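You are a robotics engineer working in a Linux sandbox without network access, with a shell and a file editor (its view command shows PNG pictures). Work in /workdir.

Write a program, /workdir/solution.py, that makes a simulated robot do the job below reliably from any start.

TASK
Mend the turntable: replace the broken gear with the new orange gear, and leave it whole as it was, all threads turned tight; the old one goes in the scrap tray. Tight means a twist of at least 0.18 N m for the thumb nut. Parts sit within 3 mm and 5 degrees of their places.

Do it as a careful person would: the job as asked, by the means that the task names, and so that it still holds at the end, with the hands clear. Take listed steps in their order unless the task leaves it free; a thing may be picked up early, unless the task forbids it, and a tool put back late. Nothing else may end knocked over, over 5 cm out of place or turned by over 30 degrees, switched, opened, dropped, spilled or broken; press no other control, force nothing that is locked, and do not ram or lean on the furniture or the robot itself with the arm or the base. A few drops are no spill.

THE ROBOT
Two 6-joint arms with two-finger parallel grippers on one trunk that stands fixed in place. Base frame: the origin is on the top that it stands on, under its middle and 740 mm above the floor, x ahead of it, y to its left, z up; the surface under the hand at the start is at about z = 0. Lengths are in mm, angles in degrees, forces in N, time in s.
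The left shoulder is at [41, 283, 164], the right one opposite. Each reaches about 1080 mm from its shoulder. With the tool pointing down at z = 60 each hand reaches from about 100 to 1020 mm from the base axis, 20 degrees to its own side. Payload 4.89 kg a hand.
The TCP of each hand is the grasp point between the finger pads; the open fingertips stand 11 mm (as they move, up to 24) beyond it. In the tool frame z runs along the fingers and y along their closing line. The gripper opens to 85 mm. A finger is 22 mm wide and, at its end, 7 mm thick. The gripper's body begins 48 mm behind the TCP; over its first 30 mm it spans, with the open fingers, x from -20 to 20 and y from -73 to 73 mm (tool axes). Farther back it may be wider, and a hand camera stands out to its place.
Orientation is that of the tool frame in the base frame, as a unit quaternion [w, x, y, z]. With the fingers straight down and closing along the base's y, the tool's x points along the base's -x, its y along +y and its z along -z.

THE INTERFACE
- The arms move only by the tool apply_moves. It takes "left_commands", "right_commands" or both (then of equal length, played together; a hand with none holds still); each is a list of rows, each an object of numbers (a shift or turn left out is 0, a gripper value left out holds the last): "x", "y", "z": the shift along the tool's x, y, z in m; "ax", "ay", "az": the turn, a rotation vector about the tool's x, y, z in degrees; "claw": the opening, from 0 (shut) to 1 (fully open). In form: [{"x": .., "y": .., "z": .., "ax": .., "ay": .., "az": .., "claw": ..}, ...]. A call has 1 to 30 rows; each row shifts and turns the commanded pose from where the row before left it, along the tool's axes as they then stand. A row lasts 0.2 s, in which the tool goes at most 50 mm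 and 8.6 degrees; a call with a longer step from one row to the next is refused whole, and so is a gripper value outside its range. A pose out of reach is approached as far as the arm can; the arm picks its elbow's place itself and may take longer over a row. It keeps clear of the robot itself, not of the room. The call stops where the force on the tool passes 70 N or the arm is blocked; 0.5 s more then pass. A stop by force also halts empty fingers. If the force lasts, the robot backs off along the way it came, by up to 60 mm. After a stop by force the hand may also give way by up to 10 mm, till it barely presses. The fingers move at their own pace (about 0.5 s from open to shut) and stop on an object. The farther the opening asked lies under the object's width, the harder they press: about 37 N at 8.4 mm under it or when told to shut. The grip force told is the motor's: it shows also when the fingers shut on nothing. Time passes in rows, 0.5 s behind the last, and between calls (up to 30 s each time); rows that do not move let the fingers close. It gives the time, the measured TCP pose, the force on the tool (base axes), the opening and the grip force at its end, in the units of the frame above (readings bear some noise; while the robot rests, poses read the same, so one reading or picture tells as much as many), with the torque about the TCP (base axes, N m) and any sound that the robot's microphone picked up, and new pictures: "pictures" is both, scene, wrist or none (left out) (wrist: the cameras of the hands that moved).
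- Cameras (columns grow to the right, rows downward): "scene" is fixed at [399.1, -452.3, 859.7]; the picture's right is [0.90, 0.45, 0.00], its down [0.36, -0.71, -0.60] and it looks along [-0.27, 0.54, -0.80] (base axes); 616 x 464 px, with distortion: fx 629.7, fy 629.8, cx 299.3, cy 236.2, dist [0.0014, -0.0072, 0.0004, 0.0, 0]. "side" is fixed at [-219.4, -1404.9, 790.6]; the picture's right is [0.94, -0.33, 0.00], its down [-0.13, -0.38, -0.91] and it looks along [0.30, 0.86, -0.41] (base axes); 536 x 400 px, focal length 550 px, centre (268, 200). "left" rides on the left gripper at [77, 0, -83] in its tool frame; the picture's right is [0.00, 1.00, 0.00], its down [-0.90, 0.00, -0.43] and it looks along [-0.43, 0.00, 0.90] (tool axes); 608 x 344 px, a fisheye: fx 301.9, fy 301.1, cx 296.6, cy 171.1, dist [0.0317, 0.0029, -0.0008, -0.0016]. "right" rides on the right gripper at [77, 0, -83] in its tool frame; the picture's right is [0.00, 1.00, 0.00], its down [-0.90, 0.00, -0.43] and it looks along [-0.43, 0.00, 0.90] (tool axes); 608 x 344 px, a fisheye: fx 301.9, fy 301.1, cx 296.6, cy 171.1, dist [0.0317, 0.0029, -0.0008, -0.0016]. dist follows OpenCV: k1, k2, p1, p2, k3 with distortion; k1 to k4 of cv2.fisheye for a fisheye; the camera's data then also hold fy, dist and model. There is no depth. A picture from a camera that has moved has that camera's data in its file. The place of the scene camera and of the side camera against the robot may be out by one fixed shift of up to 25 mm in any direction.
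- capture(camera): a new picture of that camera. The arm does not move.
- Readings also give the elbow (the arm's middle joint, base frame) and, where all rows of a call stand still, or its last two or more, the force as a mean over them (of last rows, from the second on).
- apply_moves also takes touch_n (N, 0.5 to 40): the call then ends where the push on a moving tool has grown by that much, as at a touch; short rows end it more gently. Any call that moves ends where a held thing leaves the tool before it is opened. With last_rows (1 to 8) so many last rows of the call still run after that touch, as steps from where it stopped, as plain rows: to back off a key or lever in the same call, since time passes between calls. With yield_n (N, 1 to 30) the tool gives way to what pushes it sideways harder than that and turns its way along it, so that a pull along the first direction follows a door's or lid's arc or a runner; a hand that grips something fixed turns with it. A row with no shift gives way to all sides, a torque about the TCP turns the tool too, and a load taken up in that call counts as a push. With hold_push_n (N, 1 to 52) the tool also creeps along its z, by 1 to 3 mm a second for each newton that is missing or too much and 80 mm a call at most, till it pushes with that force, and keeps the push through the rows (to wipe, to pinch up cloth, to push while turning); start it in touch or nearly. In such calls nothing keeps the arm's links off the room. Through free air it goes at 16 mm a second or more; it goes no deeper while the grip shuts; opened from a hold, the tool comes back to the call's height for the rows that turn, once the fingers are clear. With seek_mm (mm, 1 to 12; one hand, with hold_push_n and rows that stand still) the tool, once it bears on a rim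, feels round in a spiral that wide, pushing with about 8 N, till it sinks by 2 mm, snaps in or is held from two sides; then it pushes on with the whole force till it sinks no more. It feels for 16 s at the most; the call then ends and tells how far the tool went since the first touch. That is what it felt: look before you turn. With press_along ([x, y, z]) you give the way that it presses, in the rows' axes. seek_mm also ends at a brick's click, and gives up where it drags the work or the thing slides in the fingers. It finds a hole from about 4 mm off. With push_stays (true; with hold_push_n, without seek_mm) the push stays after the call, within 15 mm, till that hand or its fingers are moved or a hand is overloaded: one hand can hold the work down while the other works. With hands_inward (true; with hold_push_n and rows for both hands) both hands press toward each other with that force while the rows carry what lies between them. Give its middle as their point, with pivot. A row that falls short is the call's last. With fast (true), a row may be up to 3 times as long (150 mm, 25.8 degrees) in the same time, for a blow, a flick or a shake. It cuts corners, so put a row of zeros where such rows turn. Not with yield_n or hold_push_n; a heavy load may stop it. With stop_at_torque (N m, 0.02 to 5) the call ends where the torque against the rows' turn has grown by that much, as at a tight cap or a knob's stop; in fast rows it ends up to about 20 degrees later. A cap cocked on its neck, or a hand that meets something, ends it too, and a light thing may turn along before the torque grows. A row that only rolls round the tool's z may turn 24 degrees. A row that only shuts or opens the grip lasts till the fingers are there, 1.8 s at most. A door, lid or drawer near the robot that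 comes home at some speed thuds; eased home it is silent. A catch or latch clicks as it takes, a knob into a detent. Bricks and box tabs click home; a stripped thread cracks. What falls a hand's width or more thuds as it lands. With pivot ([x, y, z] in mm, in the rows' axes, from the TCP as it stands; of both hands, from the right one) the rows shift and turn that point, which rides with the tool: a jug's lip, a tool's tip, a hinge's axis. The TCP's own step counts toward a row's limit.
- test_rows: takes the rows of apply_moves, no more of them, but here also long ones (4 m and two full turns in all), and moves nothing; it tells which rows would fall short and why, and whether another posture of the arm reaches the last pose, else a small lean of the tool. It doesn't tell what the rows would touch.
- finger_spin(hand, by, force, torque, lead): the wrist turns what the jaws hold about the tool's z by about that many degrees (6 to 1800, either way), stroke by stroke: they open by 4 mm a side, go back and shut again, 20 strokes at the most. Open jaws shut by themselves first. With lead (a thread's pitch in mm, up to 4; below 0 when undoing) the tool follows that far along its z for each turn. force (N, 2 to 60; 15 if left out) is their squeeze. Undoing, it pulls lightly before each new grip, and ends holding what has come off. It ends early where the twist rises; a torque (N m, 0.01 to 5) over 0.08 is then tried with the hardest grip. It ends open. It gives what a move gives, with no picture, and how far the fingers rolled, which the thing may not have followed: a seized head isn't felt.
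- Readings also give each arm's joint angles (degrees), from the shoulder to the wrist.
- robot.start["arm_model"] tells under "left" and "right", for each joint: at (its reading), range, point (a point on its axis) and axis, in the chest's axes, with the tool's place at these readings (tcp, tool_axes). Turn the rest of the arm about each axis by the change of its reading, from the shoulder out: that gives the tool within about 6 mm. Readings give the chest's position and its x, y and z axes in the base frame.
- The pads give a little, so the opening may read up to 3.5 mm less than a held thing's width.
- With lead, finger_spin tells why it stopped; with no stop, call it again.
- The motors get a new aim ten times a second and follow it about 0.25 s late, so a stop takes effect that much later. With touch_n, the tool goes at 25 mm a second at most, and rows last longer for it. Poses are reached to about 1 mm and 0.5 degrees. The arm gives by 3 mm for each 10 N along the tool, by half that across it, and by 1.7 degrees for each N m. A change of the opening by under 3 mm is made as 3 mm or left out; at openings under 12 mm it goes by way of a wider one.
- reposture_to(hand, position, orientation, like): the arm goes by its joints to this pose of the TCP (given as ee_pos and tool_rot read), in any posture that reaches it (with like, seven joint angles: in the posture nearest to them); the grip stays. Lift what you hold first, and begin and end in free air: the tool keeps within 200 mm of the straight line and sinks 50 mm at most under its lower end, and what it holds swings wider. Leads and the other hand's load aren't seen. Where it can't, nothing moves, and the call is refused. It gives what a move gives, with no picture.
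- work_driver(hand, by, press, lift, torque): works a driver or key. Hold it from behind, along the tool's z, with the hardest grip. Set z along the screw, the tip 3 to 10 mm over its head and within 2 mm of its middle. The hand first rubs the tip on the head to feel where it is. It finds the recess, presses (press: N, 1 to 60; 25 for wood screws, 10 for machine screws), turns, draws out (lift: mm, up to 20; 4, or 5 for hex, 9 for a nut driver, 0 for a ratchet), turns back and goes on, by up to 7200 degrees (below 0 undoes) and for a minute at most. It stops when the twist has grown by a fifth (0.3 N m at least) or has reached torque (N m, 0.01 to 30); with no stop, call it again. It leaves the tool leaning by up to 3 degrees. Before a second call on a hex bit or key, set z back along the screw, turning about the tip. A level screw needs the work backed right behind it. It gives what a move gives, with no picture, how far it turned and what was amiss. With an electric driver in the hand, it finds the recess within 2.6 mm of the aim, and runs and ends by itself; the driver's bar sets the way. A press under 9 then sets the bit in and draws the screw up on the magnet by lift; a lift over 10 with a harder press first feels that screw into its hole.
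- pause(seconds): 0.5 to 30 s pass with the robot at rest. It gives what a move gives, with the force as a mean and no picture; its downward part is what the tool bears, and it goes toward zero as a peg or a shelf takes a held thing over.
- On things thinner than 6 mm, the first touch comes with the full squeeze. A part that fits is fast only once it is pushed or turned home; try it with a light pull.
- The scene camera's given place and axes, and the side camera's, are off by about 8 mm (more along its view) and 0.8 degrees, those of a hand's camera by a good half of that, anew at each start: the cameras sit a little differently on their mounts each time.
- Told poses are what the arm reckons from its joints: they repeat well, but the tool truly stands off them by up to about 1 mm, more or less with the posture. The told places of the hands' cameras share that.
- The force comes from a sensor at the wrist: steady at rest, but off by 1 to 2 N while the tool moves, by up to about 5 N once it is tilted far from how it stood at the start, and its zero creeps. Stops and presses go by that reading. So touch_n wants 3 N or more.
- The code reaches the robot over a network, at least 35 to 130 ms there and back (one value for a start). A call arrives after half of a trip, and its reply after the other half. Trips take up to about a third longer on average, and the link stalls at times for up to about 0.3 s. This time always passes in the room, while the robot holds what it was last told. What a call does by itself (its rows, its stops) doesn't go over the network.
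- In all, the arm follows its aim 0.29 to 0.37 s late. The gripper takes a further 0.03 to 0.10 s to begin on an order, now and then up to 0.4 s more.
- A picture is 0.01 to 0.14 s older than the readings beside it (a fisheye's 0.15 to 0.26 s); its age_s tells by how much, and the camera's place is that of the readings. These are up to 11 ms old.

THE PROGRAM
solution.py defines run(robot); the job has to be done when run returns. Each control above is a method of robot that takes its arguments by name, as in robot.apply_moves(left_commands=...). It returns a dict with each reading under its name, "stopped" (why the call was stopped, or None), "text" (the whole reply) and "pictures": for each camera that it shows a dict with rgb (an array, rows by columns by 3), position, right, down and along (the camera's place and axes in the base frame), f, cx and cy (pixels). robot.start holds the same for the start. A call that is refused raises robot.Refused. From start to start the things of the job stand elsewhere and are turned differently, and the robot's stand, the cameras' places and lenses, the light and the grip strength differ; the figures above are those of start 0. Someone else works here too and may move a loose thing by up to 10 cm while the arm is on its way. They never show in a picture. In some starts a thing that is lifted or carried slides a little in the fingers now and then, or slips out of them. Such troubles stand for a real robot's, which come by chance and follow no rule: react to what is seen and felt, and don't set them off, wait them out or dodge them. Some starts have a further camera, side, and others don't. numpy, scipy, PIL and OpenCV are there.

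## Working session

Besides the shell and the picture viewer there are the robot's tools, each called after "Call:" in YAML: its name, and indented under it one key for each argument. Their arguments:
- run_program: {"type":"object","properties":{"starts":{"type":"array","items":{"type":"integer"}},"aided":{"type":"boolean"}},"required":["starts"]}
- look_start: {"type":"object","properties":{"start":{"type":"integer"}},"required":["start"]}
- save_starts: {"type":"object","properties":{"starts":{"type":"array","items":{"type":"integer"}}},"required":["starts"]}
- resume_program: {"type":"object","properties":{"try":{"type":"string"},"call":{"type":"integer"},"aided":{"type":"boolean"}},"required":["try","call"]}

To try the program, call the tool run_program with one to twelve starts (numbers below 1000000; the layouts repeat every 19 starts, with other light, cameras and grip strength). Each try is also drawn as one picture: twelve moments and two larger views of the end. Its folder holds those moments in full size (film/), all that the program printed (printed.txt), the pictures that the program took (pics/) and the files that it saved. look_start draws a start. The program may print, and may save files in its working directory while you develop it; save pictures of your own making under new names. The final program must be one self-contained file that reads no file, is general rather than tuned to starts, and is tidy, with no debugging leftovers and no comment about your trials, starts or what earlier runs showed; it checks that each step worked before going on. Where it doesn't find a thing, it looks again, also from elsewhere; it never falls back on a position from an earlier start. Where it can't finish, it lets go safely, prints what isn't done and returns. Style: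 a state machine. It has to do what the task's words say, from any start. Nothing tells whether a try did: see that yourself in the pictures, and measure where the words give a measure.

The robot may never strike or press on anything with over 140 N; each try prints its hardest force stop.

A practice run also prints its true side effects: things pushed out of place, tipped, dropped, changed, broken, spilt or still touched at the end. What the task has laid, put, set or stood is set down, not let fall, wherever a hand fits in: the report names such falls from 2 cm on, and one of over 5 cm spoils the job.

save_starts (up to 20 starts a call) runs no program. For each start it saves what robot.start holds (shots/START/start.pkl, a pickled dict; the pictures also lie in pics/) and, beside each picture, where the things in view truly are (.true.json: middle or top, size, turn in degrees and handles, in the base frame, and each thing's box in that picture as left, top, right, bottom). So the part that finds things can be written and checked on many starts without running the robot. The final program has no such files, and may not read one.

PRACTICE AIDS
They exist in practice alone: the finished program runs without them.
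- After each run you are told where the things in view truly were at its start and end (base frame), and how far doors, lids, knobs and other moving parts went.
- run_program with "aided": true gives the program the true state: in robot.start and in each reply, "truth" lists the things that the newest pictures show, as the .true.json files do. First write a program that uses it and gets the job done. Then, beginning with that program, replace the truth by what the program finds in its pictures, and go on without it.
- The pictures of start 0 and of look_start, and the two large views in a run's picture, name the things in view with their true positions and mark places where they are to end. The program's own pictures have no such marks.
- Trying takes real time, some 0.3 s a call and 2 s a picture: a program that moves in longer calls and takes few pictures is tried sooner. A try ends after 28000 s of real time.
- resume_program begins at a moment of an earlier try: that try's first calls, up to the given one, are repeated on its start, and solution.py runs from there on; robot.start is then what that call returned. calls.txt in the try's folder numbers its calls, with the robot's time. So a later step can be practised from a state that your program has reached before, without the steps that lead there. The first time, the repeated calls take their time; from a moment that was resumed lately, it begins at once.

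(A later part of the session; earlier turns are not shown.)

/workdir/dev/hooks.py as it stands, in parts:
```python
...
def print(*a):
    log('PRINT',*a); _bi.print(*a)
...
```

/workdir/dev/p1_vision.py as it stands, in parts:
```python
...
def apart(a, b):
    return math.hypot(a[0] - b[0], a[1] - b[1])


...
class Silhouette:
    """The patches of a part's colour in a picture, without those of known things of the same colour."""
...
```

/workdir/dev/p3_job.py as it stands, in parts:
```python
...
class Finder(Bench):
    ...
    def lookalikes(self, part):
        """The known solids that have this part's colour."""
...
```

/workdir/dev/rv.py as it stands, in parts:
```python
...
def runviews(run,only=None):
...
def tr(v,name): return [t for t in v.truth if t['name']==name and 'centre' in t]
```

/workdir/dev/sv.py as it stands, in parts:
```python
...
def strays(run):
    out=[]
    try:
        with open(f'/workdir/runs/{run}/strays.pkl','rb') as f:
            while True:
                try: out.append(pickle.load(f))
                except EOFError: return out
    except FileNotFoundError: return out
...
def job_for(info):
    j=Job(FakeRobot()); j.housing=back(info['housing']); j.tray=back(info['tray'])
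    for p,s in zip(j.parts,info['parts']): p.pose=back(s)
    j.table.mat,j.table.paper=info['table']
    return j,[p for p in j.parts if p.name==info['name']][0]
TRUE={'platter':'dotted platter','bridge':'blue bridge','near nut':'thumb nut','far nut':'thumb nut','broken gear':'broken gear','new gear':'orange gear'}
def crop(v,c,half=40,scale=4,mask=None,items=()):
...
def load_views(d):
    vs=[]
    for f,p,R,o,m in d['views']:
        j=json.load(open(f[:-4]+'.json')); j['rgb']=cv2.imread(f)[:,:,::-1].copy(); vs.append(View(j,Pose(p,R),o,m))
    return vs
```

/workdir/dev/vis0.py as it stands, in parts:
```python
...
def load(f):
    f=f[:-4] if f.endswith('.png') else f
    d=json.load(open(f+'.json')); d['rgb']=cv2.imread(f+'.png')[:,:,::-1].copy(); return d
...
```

Call:
run_program:
  starts: [19,20,21,22,23,24,25,26,27,28,29,30]
  aided: true

```text
start 19: the program ran to its end; ended at 1200 s after 584 calls; force stops 0; side effects: tt worn was dropped, not set down; picture: runs/012_start19/film.png
truly, at the start (base frame, mm): teal gear middle [220.0, 40.0, 85.0], turned -90.0 degrees; orange gear middle [257.0, 164.0, 13.0], turned -169.0 degrees; blue bridge middle [220.0, 0.0, 82.0], turned -90.0 degrees; dotted platter middle [220.0, 40.0, 120.0], turned -90.0 degrees; thumb nut middle [220.0, -90.0, 94.0], turned -90.0 degrees; broken gear middle [220.0, -7.0, 63.0], turned -90.0 degrees; scrap tray top [150.0, -212.0, 4.0], turned -98.0 degrees; leaflet middle [525.0, -102.0, 133.0], turned -77.0 degrees; filament spool middle [570.0, 560.0, 32.0], turned -90.0 degrees; stepper motor middle [600.0, -580.0, 31.0], turned -75.0 degrees
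truly, at the end (base frame, mm): teal gear middle [220.0, 40.0, 85.0], turned -90.0 degrees; orange gear middle [257.0, 164.0, 13.0], turned -169.0 degrees; blue bridge middle [205.0, 260.0, 5.0], turned -120.0 degrees; dotted platter middle [312.0, -220.0, 13.0], turned -90.0 degrees; thumb nut middle [336.0, 140.0, 8.0], turned -157.0 degrees; thumb nut middle [347.0, -51.0, 8.0], turned -158.0 degrees; broken gear middle [86.0, 19.0, 13.0], turned -53.0 degrees; scrap tray top [150.0, -212.0, 4.0], turned -98.0 degrees; leaflet middle [525.0, -102.0, 133.0], turned -77.0 degrees; turntable housing middle [220.0, -1.0, 49.0], turned -90.0 degrees; scrap tray middle [150.0, -212.0, 11.0], turned -98.0 degrees
scrap the broken gear: the broken gear slipped from the fingers
scrap the broken gear: the broken gear was not found
scrap the broken gear: the broken gear was not found
scrap the broken gear: the broken gear was not found
scrap the broken gear: the broken gear was not found
scrap the broken gear: the broken gear was not found
scrap the broken gear: the broken gear was not found
scrap the broken gear: the broken gear was not found
not done: scrap the broken gear, fit the new gear, fit the bridge, fit the far nut, fit the near nut, fit the platter

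start 20: the program ran to its end; ended at 202 s after 98 calls; force stops 0; side effects: none; picture: runs/012_start20/film.png
truly, at the start (base frame, mm): teal gear middle [270.0, 90.0, 85.0], turned -90.0 degrees; orange gear middle [167.0, 192.0, 13.0], turned 16.0 degrees; blue bridge middle [270.0, 50.0, 82.0], turned -90.0 degrees; dotted platter middle [270.0, 90.0, 120.0], turned -90.0 degrees; thumb nut middle [270.0, 140.0, 94.0], turned -90.0 degrees; thumb nut middle [270.0, -40.0, 94.0], turned -90.0 degrees; broken gear middle [270.0, 43.0, 63.0], turned -90.0 degrees; scrap tray top [281.0, -199.0, 4.0], turned -108.0 degrees; leaflet middle [565.0, 105.0, 133.0], turned -80.0 degrees; filament spool middle [620.0, 610.0, 32.0], turned -90.0 degrees; scrap tray middle [281.0, -199.0, 11.0], turned -108.0 degrees; turntable housing middle [270.0, 50.0, 49.0], turned -90.0 degrees
truly, at the end (base frame, mm): teal gear middle [270.0, 90.0, 85.0], turned -90.0 degrees; orange gear middle [167.0, 192.0, 13.0], turned 16.0 degrees; blue bridge middle [270.0, 50.0, 82.0], turned -90.0 degrees; dotted platter middle [291.0, 178.0, 67.0], turned -64.0 degrees; thumb nut middle [270.0, 140.0, 94.0], turned -90.0 degrees; thumb nut middle [270.0, -40.0, 94.0], turned -90.0 degrees; broken gear middle [270.0, 43.0, 63.0], turned -90.0 degrees; scrap tray top [281.0, -199.0, 4.0], turned -108.0 degrees; turntable housing middle [270.0, 50.0, 49.0], turned -90.0 degrees; leaflet middle [565.0, 105.0, 133.0], turned -80.0 degrees
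take off the platter: the platter slipped from the fingers
take off the platter: the platter cannot be gripped
take off the platter: the platter cannot be gripped
take off the platter: the platter cannot be gripped
take off the platter: the platter cannot be gripped
take off the platter: the platter cannot be gripped
take off the platter: the platter cannot be gripped
take off the platter: the platter cannot be gripped
not done: take off the platter, take off the near nut, take off the far nut, take off the bridge, scrap the broken gear, fit the new gear, fit the bridge, fit the far nut, fit the near nut, fit the platter

start 21: the program ran to its end; ended at 961 s after 462 calls; force stops 0; side effects: none; picture: runs/012_start21/film.png
truly, at the start (base frame, mm): teal gear middle [220.0, 240.0, 85.0], turned -90.0 degrees; orange gear middle [410.0, 268.0, 13.0], turned 159.0 degrees; blue bridge middle [220.0, 200.0, 82.0], turned -90.0 degrees; dotted platter middle [220.0, 240.0, 120.0], turned -90.0 degrees; thumb nut middle [220.0, 110.0, 94.0], turned -90.0 degrees; broken gear middle [220.0, 193.0, 63.0], turned -90.0 degrees; scrap tray top [306.0, -93.0, 4.0], turned -92.0 degrees; leaflet middle [563.0, 110.0, 133.0], turned -91.0 degrees; scrap tray middle [306.0, -93.0, 11.0], turned -92.0 degrees; turntable housing middle [220.0, 200.0, 49.0], turned -90.0 degrees
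truly, at the end (base frame, mm): teal gear middle [219.0, 239.0, 85.0], turned -85.0 degrees; orange gear middle [220.0, 192.0, 63.0], turned 165.0 degrees; blue bridge middle [220.0, 199.0, 81.0], turned -89.0 degrees; dotted platter middle [219.0, 239.0, 120.0], turned -90.0 degrees; thumb nut middle [220.0, 109.0, 94.0], turned -33.0 degrees; broken gear middle [301.0, -92.0, 20.0], turned 97.0 degrees; scrap tray top [306.0, -93.0, 4.0], turned -92.0 degrees; turntable housing middle [220.0, 199.0, 49.0], turned -90.0 degrees; leaflet middle [565.0, 110.0, 133.0], turned -91.0 degrees
scrap the broken gear: the broken gear slipped from the fingers
fit the far nut: the far nut slipped from the fingers

start 22: the program ran to its end; ended at 1145 s after 560 calls; force stops 0; side effects: none; picture: runs/012_start22/film.png
truly, at the start (base frame, mm): teal gear middle [220.0, 190.0, 85.0], turned -90.0 degrees; orange gear middle [259.0, 347.0, 13.0], turned -142.0 degrees; blue bridge middle [220.0, 150.0, 82.0], turned -90.0 degrees; dotted platter middle [220.0, 190.0, 120.0], turned -90.0 degrees; thumb nut middle [220.0, 240.0, 94.0], turned -90.0 degrees; thumb nut middle [220.0, 60.0, 94.0], turned -90.0 degrees; broken gear middle [220.0, 143.0, 63.0], turned -90.0 degrees; scrap tray top [277.0, -88.0, 4.0], turned -110.0 degrees; filament spool middle [570.0, 710.0, 32.0], turned -90.0 degrees; leaflet middle [483.0, 257.0, 133.0], turned -91.0 degrees; scrap tray middle [277.0, -88.0, 11.0], turned -110.0 degrees; turntable housing middle [220.0, 150.0, 49.0], turned -90.0 degrees
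truly, at the end (base frame, mm): teal gear middle [220.0, 190.0, 85.0], turned -90.0 degrees; orange gear middle [289.0, 517.0, 13.0], turned 155.0 degrees; blue bridge middle [95.0, 178.0, 5.0], turned -81.0 degrees; dotted platter middle [445.0, -88.0, 13.0], turned -90.0 degrees; thumb nut middle [324.0, 8.0, 8.0], turned 19.0 degrees; thumb nut middle [180.0, -28.0, 8.0], turned -157.0 degrees; broken gear middle [277.0, -87.0, 17.0], turned -90.0 degrees; scrap tray top [277.0, -88.0, 4.0], turned -110.0 degrees; scrap tray middle [277.0, -88.0, 11.0], turned -110.0 degrees; stepper motor middle [600.0, -430.0, 31.0], turned -75.0 degrees
take off the far nut: the far nut slipped from the fingers
take off the bridge: the bridge slipped from the fingers
fit the new gear: the new gear slipped from the fingers
fit the new gear: the new gear was not found
fit the new gear: the new gear was not found
fit the new gear: the new gear was not found
fit the new gear: the new gear was not found
fit the new gear: the new gear was not found
fit the new gear: the new gear was not found
fit the new gear: the new gear was not found
not done: fit the new gear, fit the bridge, fit the far nut, fit the near nut, fit the platter

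start 23: the program ran to its end; ended at 1239 s after 593 calls; force stops 0; side effects: none; picture: runs/012_start23/film.png
truly, at the start (base frame, mm): teal gear middle [270.0, 190.0, 85.0], turned -90.0 degrees; orange gear middle [130.0, 304.0, 13.0], turned -179.0 degrees; blue bridge middle [270.0, 150.0, 82.0], turned -90.0 degrees; dotted platter middle [270.0, 190.0, 120.0], turned -90.0 degrees; thumb nut middle [270.0, 240.0, 94.0], turned -90.0 degrees; thumb nut middle [270.0, 60.0, 94.0], turned -90.0 degrees; broken gear middle [270.0, 143.0, 63.0], turned -90.0 degrees; scrap tray top [354.0, -194.0, 4.0], turned -74.0 degrees; leaflet middle [523.0, 206.0, 133.0], turned -91.0 degrees; filament spool middle [620.0, 710.0, 32.0], turned -90.0 degrees; scrap tray middle [354.0, -194.0, 11.0], turned -74.0 degrees; turntable housing middle [270.0, 150.0, 49.0], turned -90.0 degrees
truly, at the end (base frame, mm): teal gear middle [270.0, 190.0, 85.0], turned -90.0 degrees; orange gear middle [130.0, 304.0, 13.0], turned -179.0 degrees; blue bridge middle [368.0, -4.0, 5.0], turned -91.0 degrees; dotted platter middle [214.0, -76.0, 13.0], turned -91.0 degrees; thumb nut middle [144.0, 80.0, 8.0], turned -159.0 degrees; thumb nut middle [144.0, 151.0, 8.0], turned -158.0 degrees; broken gear middle [331.0, -90.0, 18.0], turned -89.0 degrees; scrap tray top [354.0, -194.0, 4.0], turned -74.0 degrees; turntable housing middle [270.0, 150.0, 49.0], turned -90.0 degrees; leaflet middle [523.0, 206.0, 133.0], turned -91.0 degrees
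take off the platter: the platter slipped from the fingers
take off the bridge: the bridge slipped from the fingers
scrap the broken gear: the broken gear slipped from the fingers
scrap the broken gear: the broken gear was not found
scrap the broken gear: the broken gear was not found
scrap the broken gear: the broken gear was not found
scrap the broken gear: the broken gear was not found
scrap the broken gear: the broken gear was not found
scrap the broken gear: the broken gear was not found
scrap the broken gear: the broken gear was not found
not done: scrap the broken gear, fit the new gear, fit the bridge, fit the far nut, fit the near nut, fit the platter

start 24: the program ran to its end; ended at 676 s after 303 calls; force stops 0; side effects: none; picture: runs/012_start24/film.png
truly, at the start (base frame, mm): teal gear middle [220.0, 40.0, 85.0], turned -90.0 degrees; orange gear middle [293.0, 187.0, 13.0], turned -90.0 degrees; blue bridge middle [220.0, 0.0, 82.0], turned -90.0 degrees; dotted platter middle [220.0, 40.0, 120.0], turned -90.0 degrees; thumb nut middle [220.0, 90.0, 94.0], turned -90.0 degrees; thumb nut middle [220.0, -90.0, 94.0], turned -90.0 degrees; broken gear middle [220.0, -7.0, 63.0], turned -90.0 degrees; scrap tray top [166.0, -210.0, 4.0], turned -103.0 degrees; leaflet middle [496.0, -22.0, 133.0], turned -76.0 degrees; stepper motor middle [600.0, -580.0, 31.0], turned -75.0 degrees; filament spool middle [570.0, 560.0, 32.0], turned -90.0 degrees; turntable housing middle [220.0, 0.0, 49.0], turned -90.0 degrees
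truly, at the end (base frame, mm): teal gear middle [218.0, 40.0, 85.0], turned -89.0 degrees; orange gear middle [254.0, 86.0, 63.0], turned -89.0 degrees; blue bridge middle [227.0, 248.0, 5.0], turned -90.0 degrees; dotted platter middle [325.0, -219.0, 13.0], turned -90.0 degrees; thumb nut middle [167.0, 175.0, 8.0], turned -157.0 degrees; thumb nut middle [348.0, -86.0, 8.0], turned -113.0 degrees; broken gear middle [166.0, -210.0, 17.0], turned -90.0 degrees; scrap tray top [166.0, -210.0, 4.0], turned -103.0 degrees; turntable housing middle [219.0, 0.0, 49.0], turned -89.0 degrees; leaflet middle [496.0, -22.0, 133.0], turned -76.0 degrees; scrap tray middle [166.0, -210.0, 11.0], turned -103.0 degrees
take off the bridge: the bridge slipped from the fingers
fit the new gear: the new gear slipped from the fingers
fit the new gear: the fingers met something beside the new gear
fit the new gear: the new gear cannot be gripped
fit the new gear: the new gear cannot be gripped
fit the new gear: the new gear cannot be gripped
fit the new gear: the new gear cannot be gripped
fit the new gear: the new gear cannot be gripped
fit the new gear: the new gear cannot be gripped
not done: fit the new gear, fit the bridge, fit the far nut, fit the near nut, fit the platter

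start 25: the program ran to its end; ended at 1268 s after 603 calls; force stops 0; side effects: none; picture: runs/012_start25/film.png
truly, at the start (base frame, mm): teal gear middle [320.0, 90.0, 85.0], turned -90.0 degrees; orange gear middle [441.0, 109.0, 13.0], turned 62.0 degrees; blue bridge middle [320.0, 50.0, 82.0], turned -90.0 degrees; dotted platter middle [320.0, 90.0, 120.0], turned -90.0 degrees; thumb nut middle [320.0, 140.0, 94.0], turned -90.0 degrees; thumb nut middle [320.0, -40.0, 94.0], turned -90.0 degrees; broken gear middle [320.0, 43.0, 63.0], turned -90.0 degrees; scrap tray top [378.0, -149.0, 4.0], turned -166.0 degrees; leaflet middle [648.0, 30.0, 133.0], turned -106.0 degrees; filament spool middle [670.0, 610.0, 32.0], turned -90.0 degrees; stepper motor middle [700.0, -530.0, 31.0], turned -75.0 degrees; scrap tray middle [378.0, -149.0, 11.0], turned -166.0 degrees
truly, at the end (base frame, mm): teal gear middle [320.0, 90.0, 85.0], turned -90.0 degrees; orange gear middle [418.0, 95.0, 13.0], turned 68.0 degrees; blue bridge middle [192.0, -123.0, 5.0], turned -90.0 degrees; dotted platter middle [312.0, 272.0, 13.0], turned -90.0 degrees; thumb nut middle [192.0, 116.0, 8.0], turned -91.0 degrees; thumb nut middle [192.0, 44.0, 8.0], turned -91.0 degrees; broken gear middle [379.0, -151.0, 17.0], turned -90.0 degrees; scrap tray top [378.0, -149.0, 4.0], turned -166.0 degrees; scrap tray middle [378.0, -149.0, 11.0], turned -166.0 degrees; turntable housing middle [320.0, 49.0, 49.0], turned -90.0 degrees; leaflet middle [648.0, 30.0, 133.0], turned -106.0 degrees
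take off the bridge: the bridge slipped from the fingers
fit the new gear: the new gear slipped from the fingers
fit the new gear: the fingers missed the new gear
fit the new gear: the new gear was not found
fit the new gear: the new gear was not found
fit the new gear: the new gear was not found
fit the new gear: the new gear was not found
fit the new gear: the new gear was not found
fit the new gear: the new gear was not found
not done: fit the new gear, fit the bridge, fit the far nut, fit the near nut, fit the platter

start 26: the program ran to its end; ended at 891 s after 430 calls; force stops 0; side effects: none; picture: runs/012_start26/film.png
truly, at the start (base frame, mm): teal gear middle [270.0, 190.0, 85.0], turned -90.0 degrees; orange gear middle [315.0, 364.0, 13.0], turned -131.0 degrees; blue bridge middle [270.0, 150.0, 82.0], turned -90.0 degrees; dotted platter middle [270.0, 190.0, 120.0], turned -90.0 degrees; thumb nut middle [270.0, 240.0, 94.0], turned -90.0 degrees; thumb nut middle [270.0, 60.0, 94.0], turned -90.0 degrees; broken gear middle [270.0, 143.0, 63.0], turned -90.0 degrees; scrap tray top [417.0, -167.0, 4.0], turned -113.0 degrees; scrap tray middle [417.0, -167.0, 11.0], turned -113.0 degrees; leaflet middle [593.0, 205.0, 133.0], turned -108.0 degrees; turntable housing middle [270.0, 150.0, 49.0], turned -90.0 degrees; filament spool middle [620.0, 710.0, 32.0], turned -90.0 degrees
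truly, at the end (base frame, mm): teal gear middle [270.0, 189.0, 85.0], turned -90.0 degrees; orange gear middle [271.0, 142.0, 63.0], turned -141.0 degrees; blue bridge middle [271.0, 149.0, 81.0], turned -90.0 degrees; dotted platter middle [270.0, 189.0, 120.0], turned -88.0 degrees; thumb nut middle [271.0, 239.0, 94.0], turned -3.0 degrees; thumb nut middle [270.0, 59.0, 94.0], turned 145.0 degrees; broken gear middle [420.0, -168.0, 17.0], turned -90.0 degrees; scrap tray top [418.0, -167.0, 4.0], turned -113.0 degrees; turntable housing middle [270.0, 149.0, 49.0], turned -90.0 degrees; leaflet middle [593.0, 205.0, 133.0], turned -108.0 degrees
fit the near nut: the near nut slipped from the fingers

start 27: the program ran to its end; ended at 1289 s after 624 calls; force stops 0; side effects: none; picture: runs/012_start27/film.png
truly, at the start (base frame, mm): teal gear middle [320.0, 90.0, 85.0], turned -90.0 degrees; orange gear middle [539.0, 299.0, 13.0], turned -60.0 degrees; blue bridge middle [320.0, 50.0, 82.0], turned -90.0 degrees; dotted platter middle [320.0, 90.0, 120.0], turned -90.0 degrees; thumb nut middle [320.0, -40.0, 94.0], turned -90.0 degrees; broken gear middle [320.0, 43.0, 63.0], turned -90.0 degrees; scrap tray top [366.0, -142.0, 4.0], turned -62.0 degrees; leaflet middle [674.0, -56.0, 133.0], turned -92.0 degrees; scrap tray middle [366.0, -142.0, 11.0], turned -62.0 degrees; filament spool middle [670.0, 610.0, 32.0], turned -90.0 degrees; turntable housing middle [320.0, 50.0, 49.0], turned -90.0 degrees
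truly, at the end (base frame, mm): teal gear middle [320.0, 89.0, 85.0], turned -90.0 degrees; orange gear middle [539.0, 299.0, 13.0], turned -60.0 degrees; blue bridge middle [480.0, 44.0, 5.0], turned -90.0 degrees; dotted platter middle [311.0, 272.0, 13.0], turned -90.0 degrees; thumb nut middle [192.0, 116.0, 8.0], turned -112.0 degrees; thumb nut middle [192.0, 43.0, 8.0], turned -157.0 degrees; broken gear middle [180.0, -84.0, 13.0], turned 43.0 degrees; scrap tray top [366.0, -142.0, 4.0], turned -62.0 degrees; turntable housing middle [320.0, 49.0, 49.0], turned -90.0 degrees
scrap the broken gear: the broken gear slipped from the fingers
scrap the broken gear: the broken gear was not found
scrap the broken gear: the broken gear was not found
scrap the broken gear: the broken gear was not found
scrap the broken gear: the broken gear was not found
scrap the broken gear: the broken gear was not found
scrap the broken gear: the broken gear was not found
scrap the broken gear: the broken gear was not found
not done: scrap the broken gear, fit the new gear, fit the bridge, fit the far nut, fit the near nut, fit the platter

start 28: the program ran to its end; ended at 1296 s after 633 calls; force stops 0; side effects: none; picture: runs/012_start28/film.png
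truly, at the start (base frame, mm): teal gear middle [220.0, 90.0, 85.0], turned -90.0 degrees; orange gear middle [272.0, 286.0, 13.0], turned 53.0 degrees; blue bridge middle [220.0, 50.0, 82.0], turned -90.0 degrees; dotted platter middle [220.0, 90.0, 120.0], turned -90.0 degrees; thumb nut middle [220.0, 140.0, 94.0], turned -90.0 degrees; thumb nut middle [220.0, -40.0, 94.0], turned -90.0 degrees; broken gear middle [220.0, 43.0, 63.0], turned -90.0 degrees; scrap tray top [341.0, -241.0, 4.0], turned -117.0 degrees; leaflet middle [502.0, 70.0, 133.0], turned -87.0 degrees; scrap tray middle [341.0, -241.0, 11.0], turned -117.0 degrees
truly, at the end (base frame, mm): teal gear middle [220.0, 89.0, 85.0], turned -90.0 degrees; orange gear middle [272.0, 286.0, 13.0], turned 53.0 degrees; blue bridge middle [192.0, 308.0, 5.0], turned -90.0 degrees; dotted platter middle [215.0, -148.0, 13.0], turned 156.0 degrees; thumb nut middle [348.0, -16.0, 8.0], turned -157.0 degrees; thumb nut middle [348.0, 55.0, 8.0], turned -157.0 degrees; broken gear middle [252.0, -29.0, 63.0], turned -90.0 degrees; scrap tray top [341.0, -241.0, 4.0], turned -117.0 degrees; leaflet middle [502.0, 70.0, 133.0], turned -87.0 degrees; turntable housing middle [220.0, 49.0, 49.0], turned -90.0 degrees
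take off the platter: the platter slipped from the fingers
scrap the broken gear: the broken gear slipped from the fingers
scrap the broken gear: the broken gear was not found
scrap the broken gear: the broken gear was not found
scrap the broken gear: the fingers missed the broken gear
scrap the broken gear: the broken gear was not found
scrap the broken gear: the broken gear was not found
scrap the broken gear: the broken gear was not found
scrap the broken gear: the broken gear was not found
not done: scrap the broken gear, fit the new gear, fit the bridge, fit the far nut, fit the near nut, fit the platter

start 29: the program ran to its end; ended at 1187 s after 584 calls; force stops 0; side effects: none; picture: runs/012_start29/film.png
truly, at the start (base frame, mm): teal gear middle [320.0, 240.0, 85.0], turned -90.0 degrees; orange gear middle [265.0, 393.0, 13.0], turned -126.0 degrees; blue bridge middle [320.0, 200.0, 82.0], turned -90.0 degrees; dotted platter middle [320.0, 240.0, 120.0], turned -90.0 degrees; thumb nut middle [320.0, 290.0, 94.0], turned -90.0 degrees; thumb nut middle [320.0, 110.0, 94.0], turned -90.0 degrees; broken gear middle [320.0, 193.0, 63.0], turned -90.0 degrees; scrap tray top [478.0, -87.0, 4.0], turned -69.0 degrees; turntable housing middle [320.0, 200.0, 49.0], turned -90.0 degrees; leaflet middle [583.0, 228.0, 133.0], turned -71.0 degrees; scrap tray middle [478.0, -87.0, 11.0], turned -69.0 degrees; filament spool middle [670.0, 760.0, 32.0], turned -90.0 degrees
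truly, at the end (base frame, mm): teal gear middle [320.0, 240.0, 85.0], turned -90.0 degrees; orange gear middle [265.0, 393.0, 13.0], turned -126.0 degrees; blue bridge middle [168.0, 32.0, 5.0], turned -90.0 degrees; dotted platter middle [299.0, -27.0, 13.0], turned -90.0 degrees; thumb nut middle [192.0, 272.0, 8.0], turned -125.0 degrees; thumb nut middle [193.0, 201.0, 8.0], turned -100.0 degrees; broken gear middle [358.0, 23.0, 17.0], turned -90.0 degrees; scrap tray top [478.0, -87.0, 4.0], turned -69.0 degrees; scrap tray middle [478.0, -87.0, 11.0], turned -69.0 degrees; turntable housing middle [320.0, 200.0, 49.0], turned -90.0 degrees; leaflet middle [583.0, 228.0, 133.0], turned -71.0 degrees
scrap the broken gear: the broken gear slipped from the fingers
scrap the broken gear: the broken gear was not found
scrap the broken gear: the broken gear was not found
scrap the broken gear: the broken gear was not found
scrap the broken gear: the broken gear was not found
scrap the broken gear: the broken gear was not found
scrap the broken gear: the broken gear was not found
scrap the broken gear: the broken gear was not found
not done: scrap the broken gear, fit the new gear, fit the bridge, fit the far nut, fit the near nut, fit the platter

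start 30: the program ran to its end; ended at 1296 s after 628 calls; force stops 0; side effects: tt worn was dropped, not set down; picture: runs/012_start30/film.png
truly, at the start (base frame, mm): teal gear middle [320.0, 140.0, 85.0], turned -90.0 degrees; orange gear middle [262.0, 266.0, 13.0], turned 3.0 degrees; blue bridge middle [320.0, 100.0, 82.0], turned -90.0 degrees; dotted platter middle [320.0, 140.0, 120.0], turned -90.0 degrees; thumb nut middle [320.0, 190.0, 94.0], turned -90.0 degrees; thumb nut middle [320.0, 10.0, 94.0], turned -90.0 degrees; broken gear middle [320.0, 93.0, 63.0], turned -90.0 degrees; scrap tray top [278.0, -107.0, 4.0], turned -65.0 degrees; leaflet middle [637.0, -21.0, 133.0], turned -98.0 degrees; filament spool middle [670.0, 660.0, 32.0], turned -90.0 degrees; turntable housing middle [320.0, 100.0, 49.0], turned -90.0 degrees; scrap tray middle [278.0, -107.0, 11.0], turned -65.0 degrees
truly, at the end (base frame, mm): teal gear middle [320.0, 140.0, 85.0], turned -90.0 degrees; orange gear middle [262.0, 266.0, 13.0], turned 3.0 degrees; blue bridge middle [432.0, -136.0, 5.0], turned -90.0 degrees; dotted platter middle [180.0, 104.0, 13.0], turned -90.0 degrees; thumb nut middle [444.0, 33.0, 8.0], turned 103.0 degrees; thumb nut middle [468.0, 105.0, 8.0], turned -158.0 degrees; broken gear middle [154.0, -51.0, 13.0], turned -122.0 degrees; scrap tray top [278.0, -108.0, 4.0], turned -64.0 degrees; scrap tray middle [278.0, -108.0, 11.0], turned -64.0 degrees; leaflet middle [637.0, -21.0, 133.0], turned -98.0 degrees; turntable housing middle [319.0, 100.0, 49.0], turned -90.0 degrees
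take off the far nut: the far nut slipped from the fingers
take off the far nut: the fingers met something beside the far nut
scrap the broken gear: the broken gear slipped from the fingers
scrap the broken gear: the broken gear was not found
scrap the broken gear: the broken gear was not found
scrap the broken gear: the broken gear was not found
scrap the broken gear: the broken gear was not found
scrap the broken gear: the broken gear was not found
scrap the broken gear: the broken gear was not found
scrap the broken gear: the broken gear was not found
not done: scrap the broken gear, fit the new gear, fit the bridge, fit the far nut, fit the near nut, fit the platter
```

```bash
cd /workdir/dev; cat > mkset.py <<'EOF'
from sv import *
import sys
out=[]
for run in sorted(glob.glob('/workdir/runs/'+sys.argv[1]+'_*')):
    run=run.split('/')[-1]; S=strays(run)
    if not S: continue
    V=runviews(run); cnt={}
    for n0,n1,info in S:
      al=[v for n,v in V.items() if n0<n<=n1]
      for i in range(0,len(al)-3,4):
        vs=al[i:i+4]
        c=[t for v in vs if v.truth for t in tr(v,TRUE[info['name']])]
        if not c: continue
        mid=np.mean([v.tool.p for v in vs],0)
        t=min(c,key=lambda t:apart(t['centre'],mid))
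        if apart(t['centre'],mid)>150: continue
        key=(info['name'],t['tilt'],tuple(np.round(np.array(t['centre'])/25)),apart(t['centre'],mid)>70)
        if key in cnt: continue
        cnt[key]=1
        out.append(dict(run=run,n0=vs[0].n,info=info,truth=t,near=mid,views=[(v.file,v.tool,v.opening,v.mount) for v in vs]))
pickle.dump([{**d,'views':[(f,t.p,t.R,o,m) for f,t,o,m in d['views']]} for d in out],open(f'set_{sys.argv[1]}.pkl','wb')); print(len(out))
EOF
python3 mkset.py 012; python3 s5.py set_012.pkl; cat > s1.py <<'EOF'
from sv import *
rows=[]
for d in pickle.load(open('set_012.pkl','rb')):
    if 'gear' not in d['info']['name'] or apart(d['truth']['centre'],d['near'])>90: continue
    j,part=job_for(d['info']); t=d['truth']; print(d['run'],d['n0'],t['centre'],t['tilt'])
    rows.append(np.hstack([crop(v,t['centre'],45,2,Silhouette(v,part,j.lookalikes(part)).mask) for v in load_views(d)]))
if len(rows)%2: rows.append(rows[0]*0)
cv2.imwrite('/workdir/pics/v.png',np.vstack([np.hstack(rows[i:i+2]) for i in range(0,len(rows),2)]))
EOF
python3 s1.py
```

```text
38
012_start19 208 broken gear no fit [86.0, 19.0, 13.0] 0
20 42 platter [291 178  67] 64 err [-1.  0. -0.] tilt 64 share 0.60 1.5s False None
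21 219 broken gear [301 -92  20] 117 err [-2. -0.  2.] tilt 107 share 0.75 2.0s True None
22 221 bridge [143 177   5] 0 err [-0. -0. -0.] tilt 2 share 0.93 0.8s False None
23 201 broken gear [331 -90  18] 14 err [-81. -19.   4.] tilt 107 share 0.13 2.0s False (array([ 250., -109.,   39.]), -43, array([-17., -18.,   0.]), 12)
24 233 new gear [255  85  63] 0 err [  1.  -2. -17.] tilt 151 share 0.53 2.0s False None
24 241 new gear [255  85  63] 0 err [ 1.  6. -7.] tilt 44 share 0.57 2.0s False (array([256., 109.,  74.]), 90, array([-44.,   1.,   0.]), -1)
25 235 new gear [418  94  13] 0 err [-5.  2. -3.] tilt 152 share 0.46 2.0s False (array([422.,  93.,  30.]), -19, array([ 8., 24., -0.]), 26)
25 243 new gear [418  94  13] 0 err [ 5.  2. -4.] tilt 155 share 0.42 1.9s False (array([420.,  95.,  31.]), 200, array([0., 0., 0.]), 18)
27 190 broken gear [400 -21  13] 180 err [-0. -3. -2.] tilt 149 share 0.61 2.0s False None
27 198 broken gear [400 -21  13] 180 err [-3.  5. -0.] tilt 144 share 0.61 1.9s False None
27 210 broken gear [416 -20  16] 124 err [-1. -1.  3.] tilt 121 share 0.72 2.0s False (array([421., -21.,  38.]), 0, array([ 0.,  0., -0.]), 8)
27 232 broken gear [180 -84  13] 0 err [4. 3. 4.] tilt 130 share 0.38 1.8s False (array([179., -83.,  37.]), 208, array([ 0.,  0., -0.]), 44)
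27 240 broken gear [180 -84  13] 0 err [ 3.  5. -5.] tilt 157 share 0.39 2.2s False (array([181., -81.,  30.]), 54, array([ 0.,  0., -0.]), 51)
28 40 platter [217 -29 114] 14 err [ 0.  0. -1.] tilt 14 share 0.46 1.4s False (array([216., -24., 133.]), 105, array([-13.,  -3.,   0.]), 25)
28 225 broken gear [252 -29  63] 0 err [ -20. -110.   -8.] tilt 166 share 0.09 2.0s False (array([ 228., -141.,   76.]), 21, array([  9., -23.,   0.]), 17)
28 241 broken gear [252 -29  63] 0 err [-30. -87.  -3.] tilt 127 share 0.09 2.0s False (array([ 222., -117.,   79.]), 85, array([25., -2.,  0.]), 40)
29 192 broken gear [358  23  17] 10 err [ -3.  -2. -12.] tilt 173 share 0.14 2.1s False (array([354.,  21.,  27.]), 47, array([0., 0., 0.]), 4)
29 200 broken gear [358  23  17] 10 err [-52. -47.  38.] tilt 174 share 0.08 1.9s False (array([302., -28.,  76.]), 37, array([ 15., -20.,  -0.]), 33)
30 146 far nut [336 174  93] 5 err [ 0. -1.  3.] tilt 80 share 0.82 2.5s False (array([332., 170., 113.]), 38, array([ 15., -20.,  -0.]), -4)
30 154 far nut [336 174  93] 5 err [2. 0. 6.] tilt 137 share 0.78 2.4s False (array([344., 176., 113.]), 13, array([-6., 24.,  0.]), -1)
30 236 broken gear [154 -51  13] 180 err [ 45. 105.  13.] tilt 95 share 0.22 2.0s False (array([199.,  54.,  41.]), -67, array([-23., -10.,   0.]), 14)
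012_start21 219 [301.0, -92.0, 20.0] 117
012_start23 201 [331.0, -90.0, 18.0] 14
012_start24 233 [255.0, 85.0, 63.0] 0
012_start24 241 [255.0, 85.0, 63.0] 0
012_start25 235 [418.0, 94.0, 13.0] 0
012_start25 243 [418.0, 94.0, 13.0] 0
012_start27 190 [400.0, -21.0, 13.0] 180
012_start27 198 [400.0, -21.0, 13.0] 180
012_start27 210 [416.0, -20.0, 16.0] 124
012_start27 232 [180.0, -84.0, 13.0] 0
012_start27 240 [180.0, -84.0, 13.0] 0
012_start28 225 [252.0, -29.0, 63.0] 0
012_start28 241 [252.0, -29.0, 63.0] 0
012_start29 200 [358.0, 23.0, 17.0] 10
```

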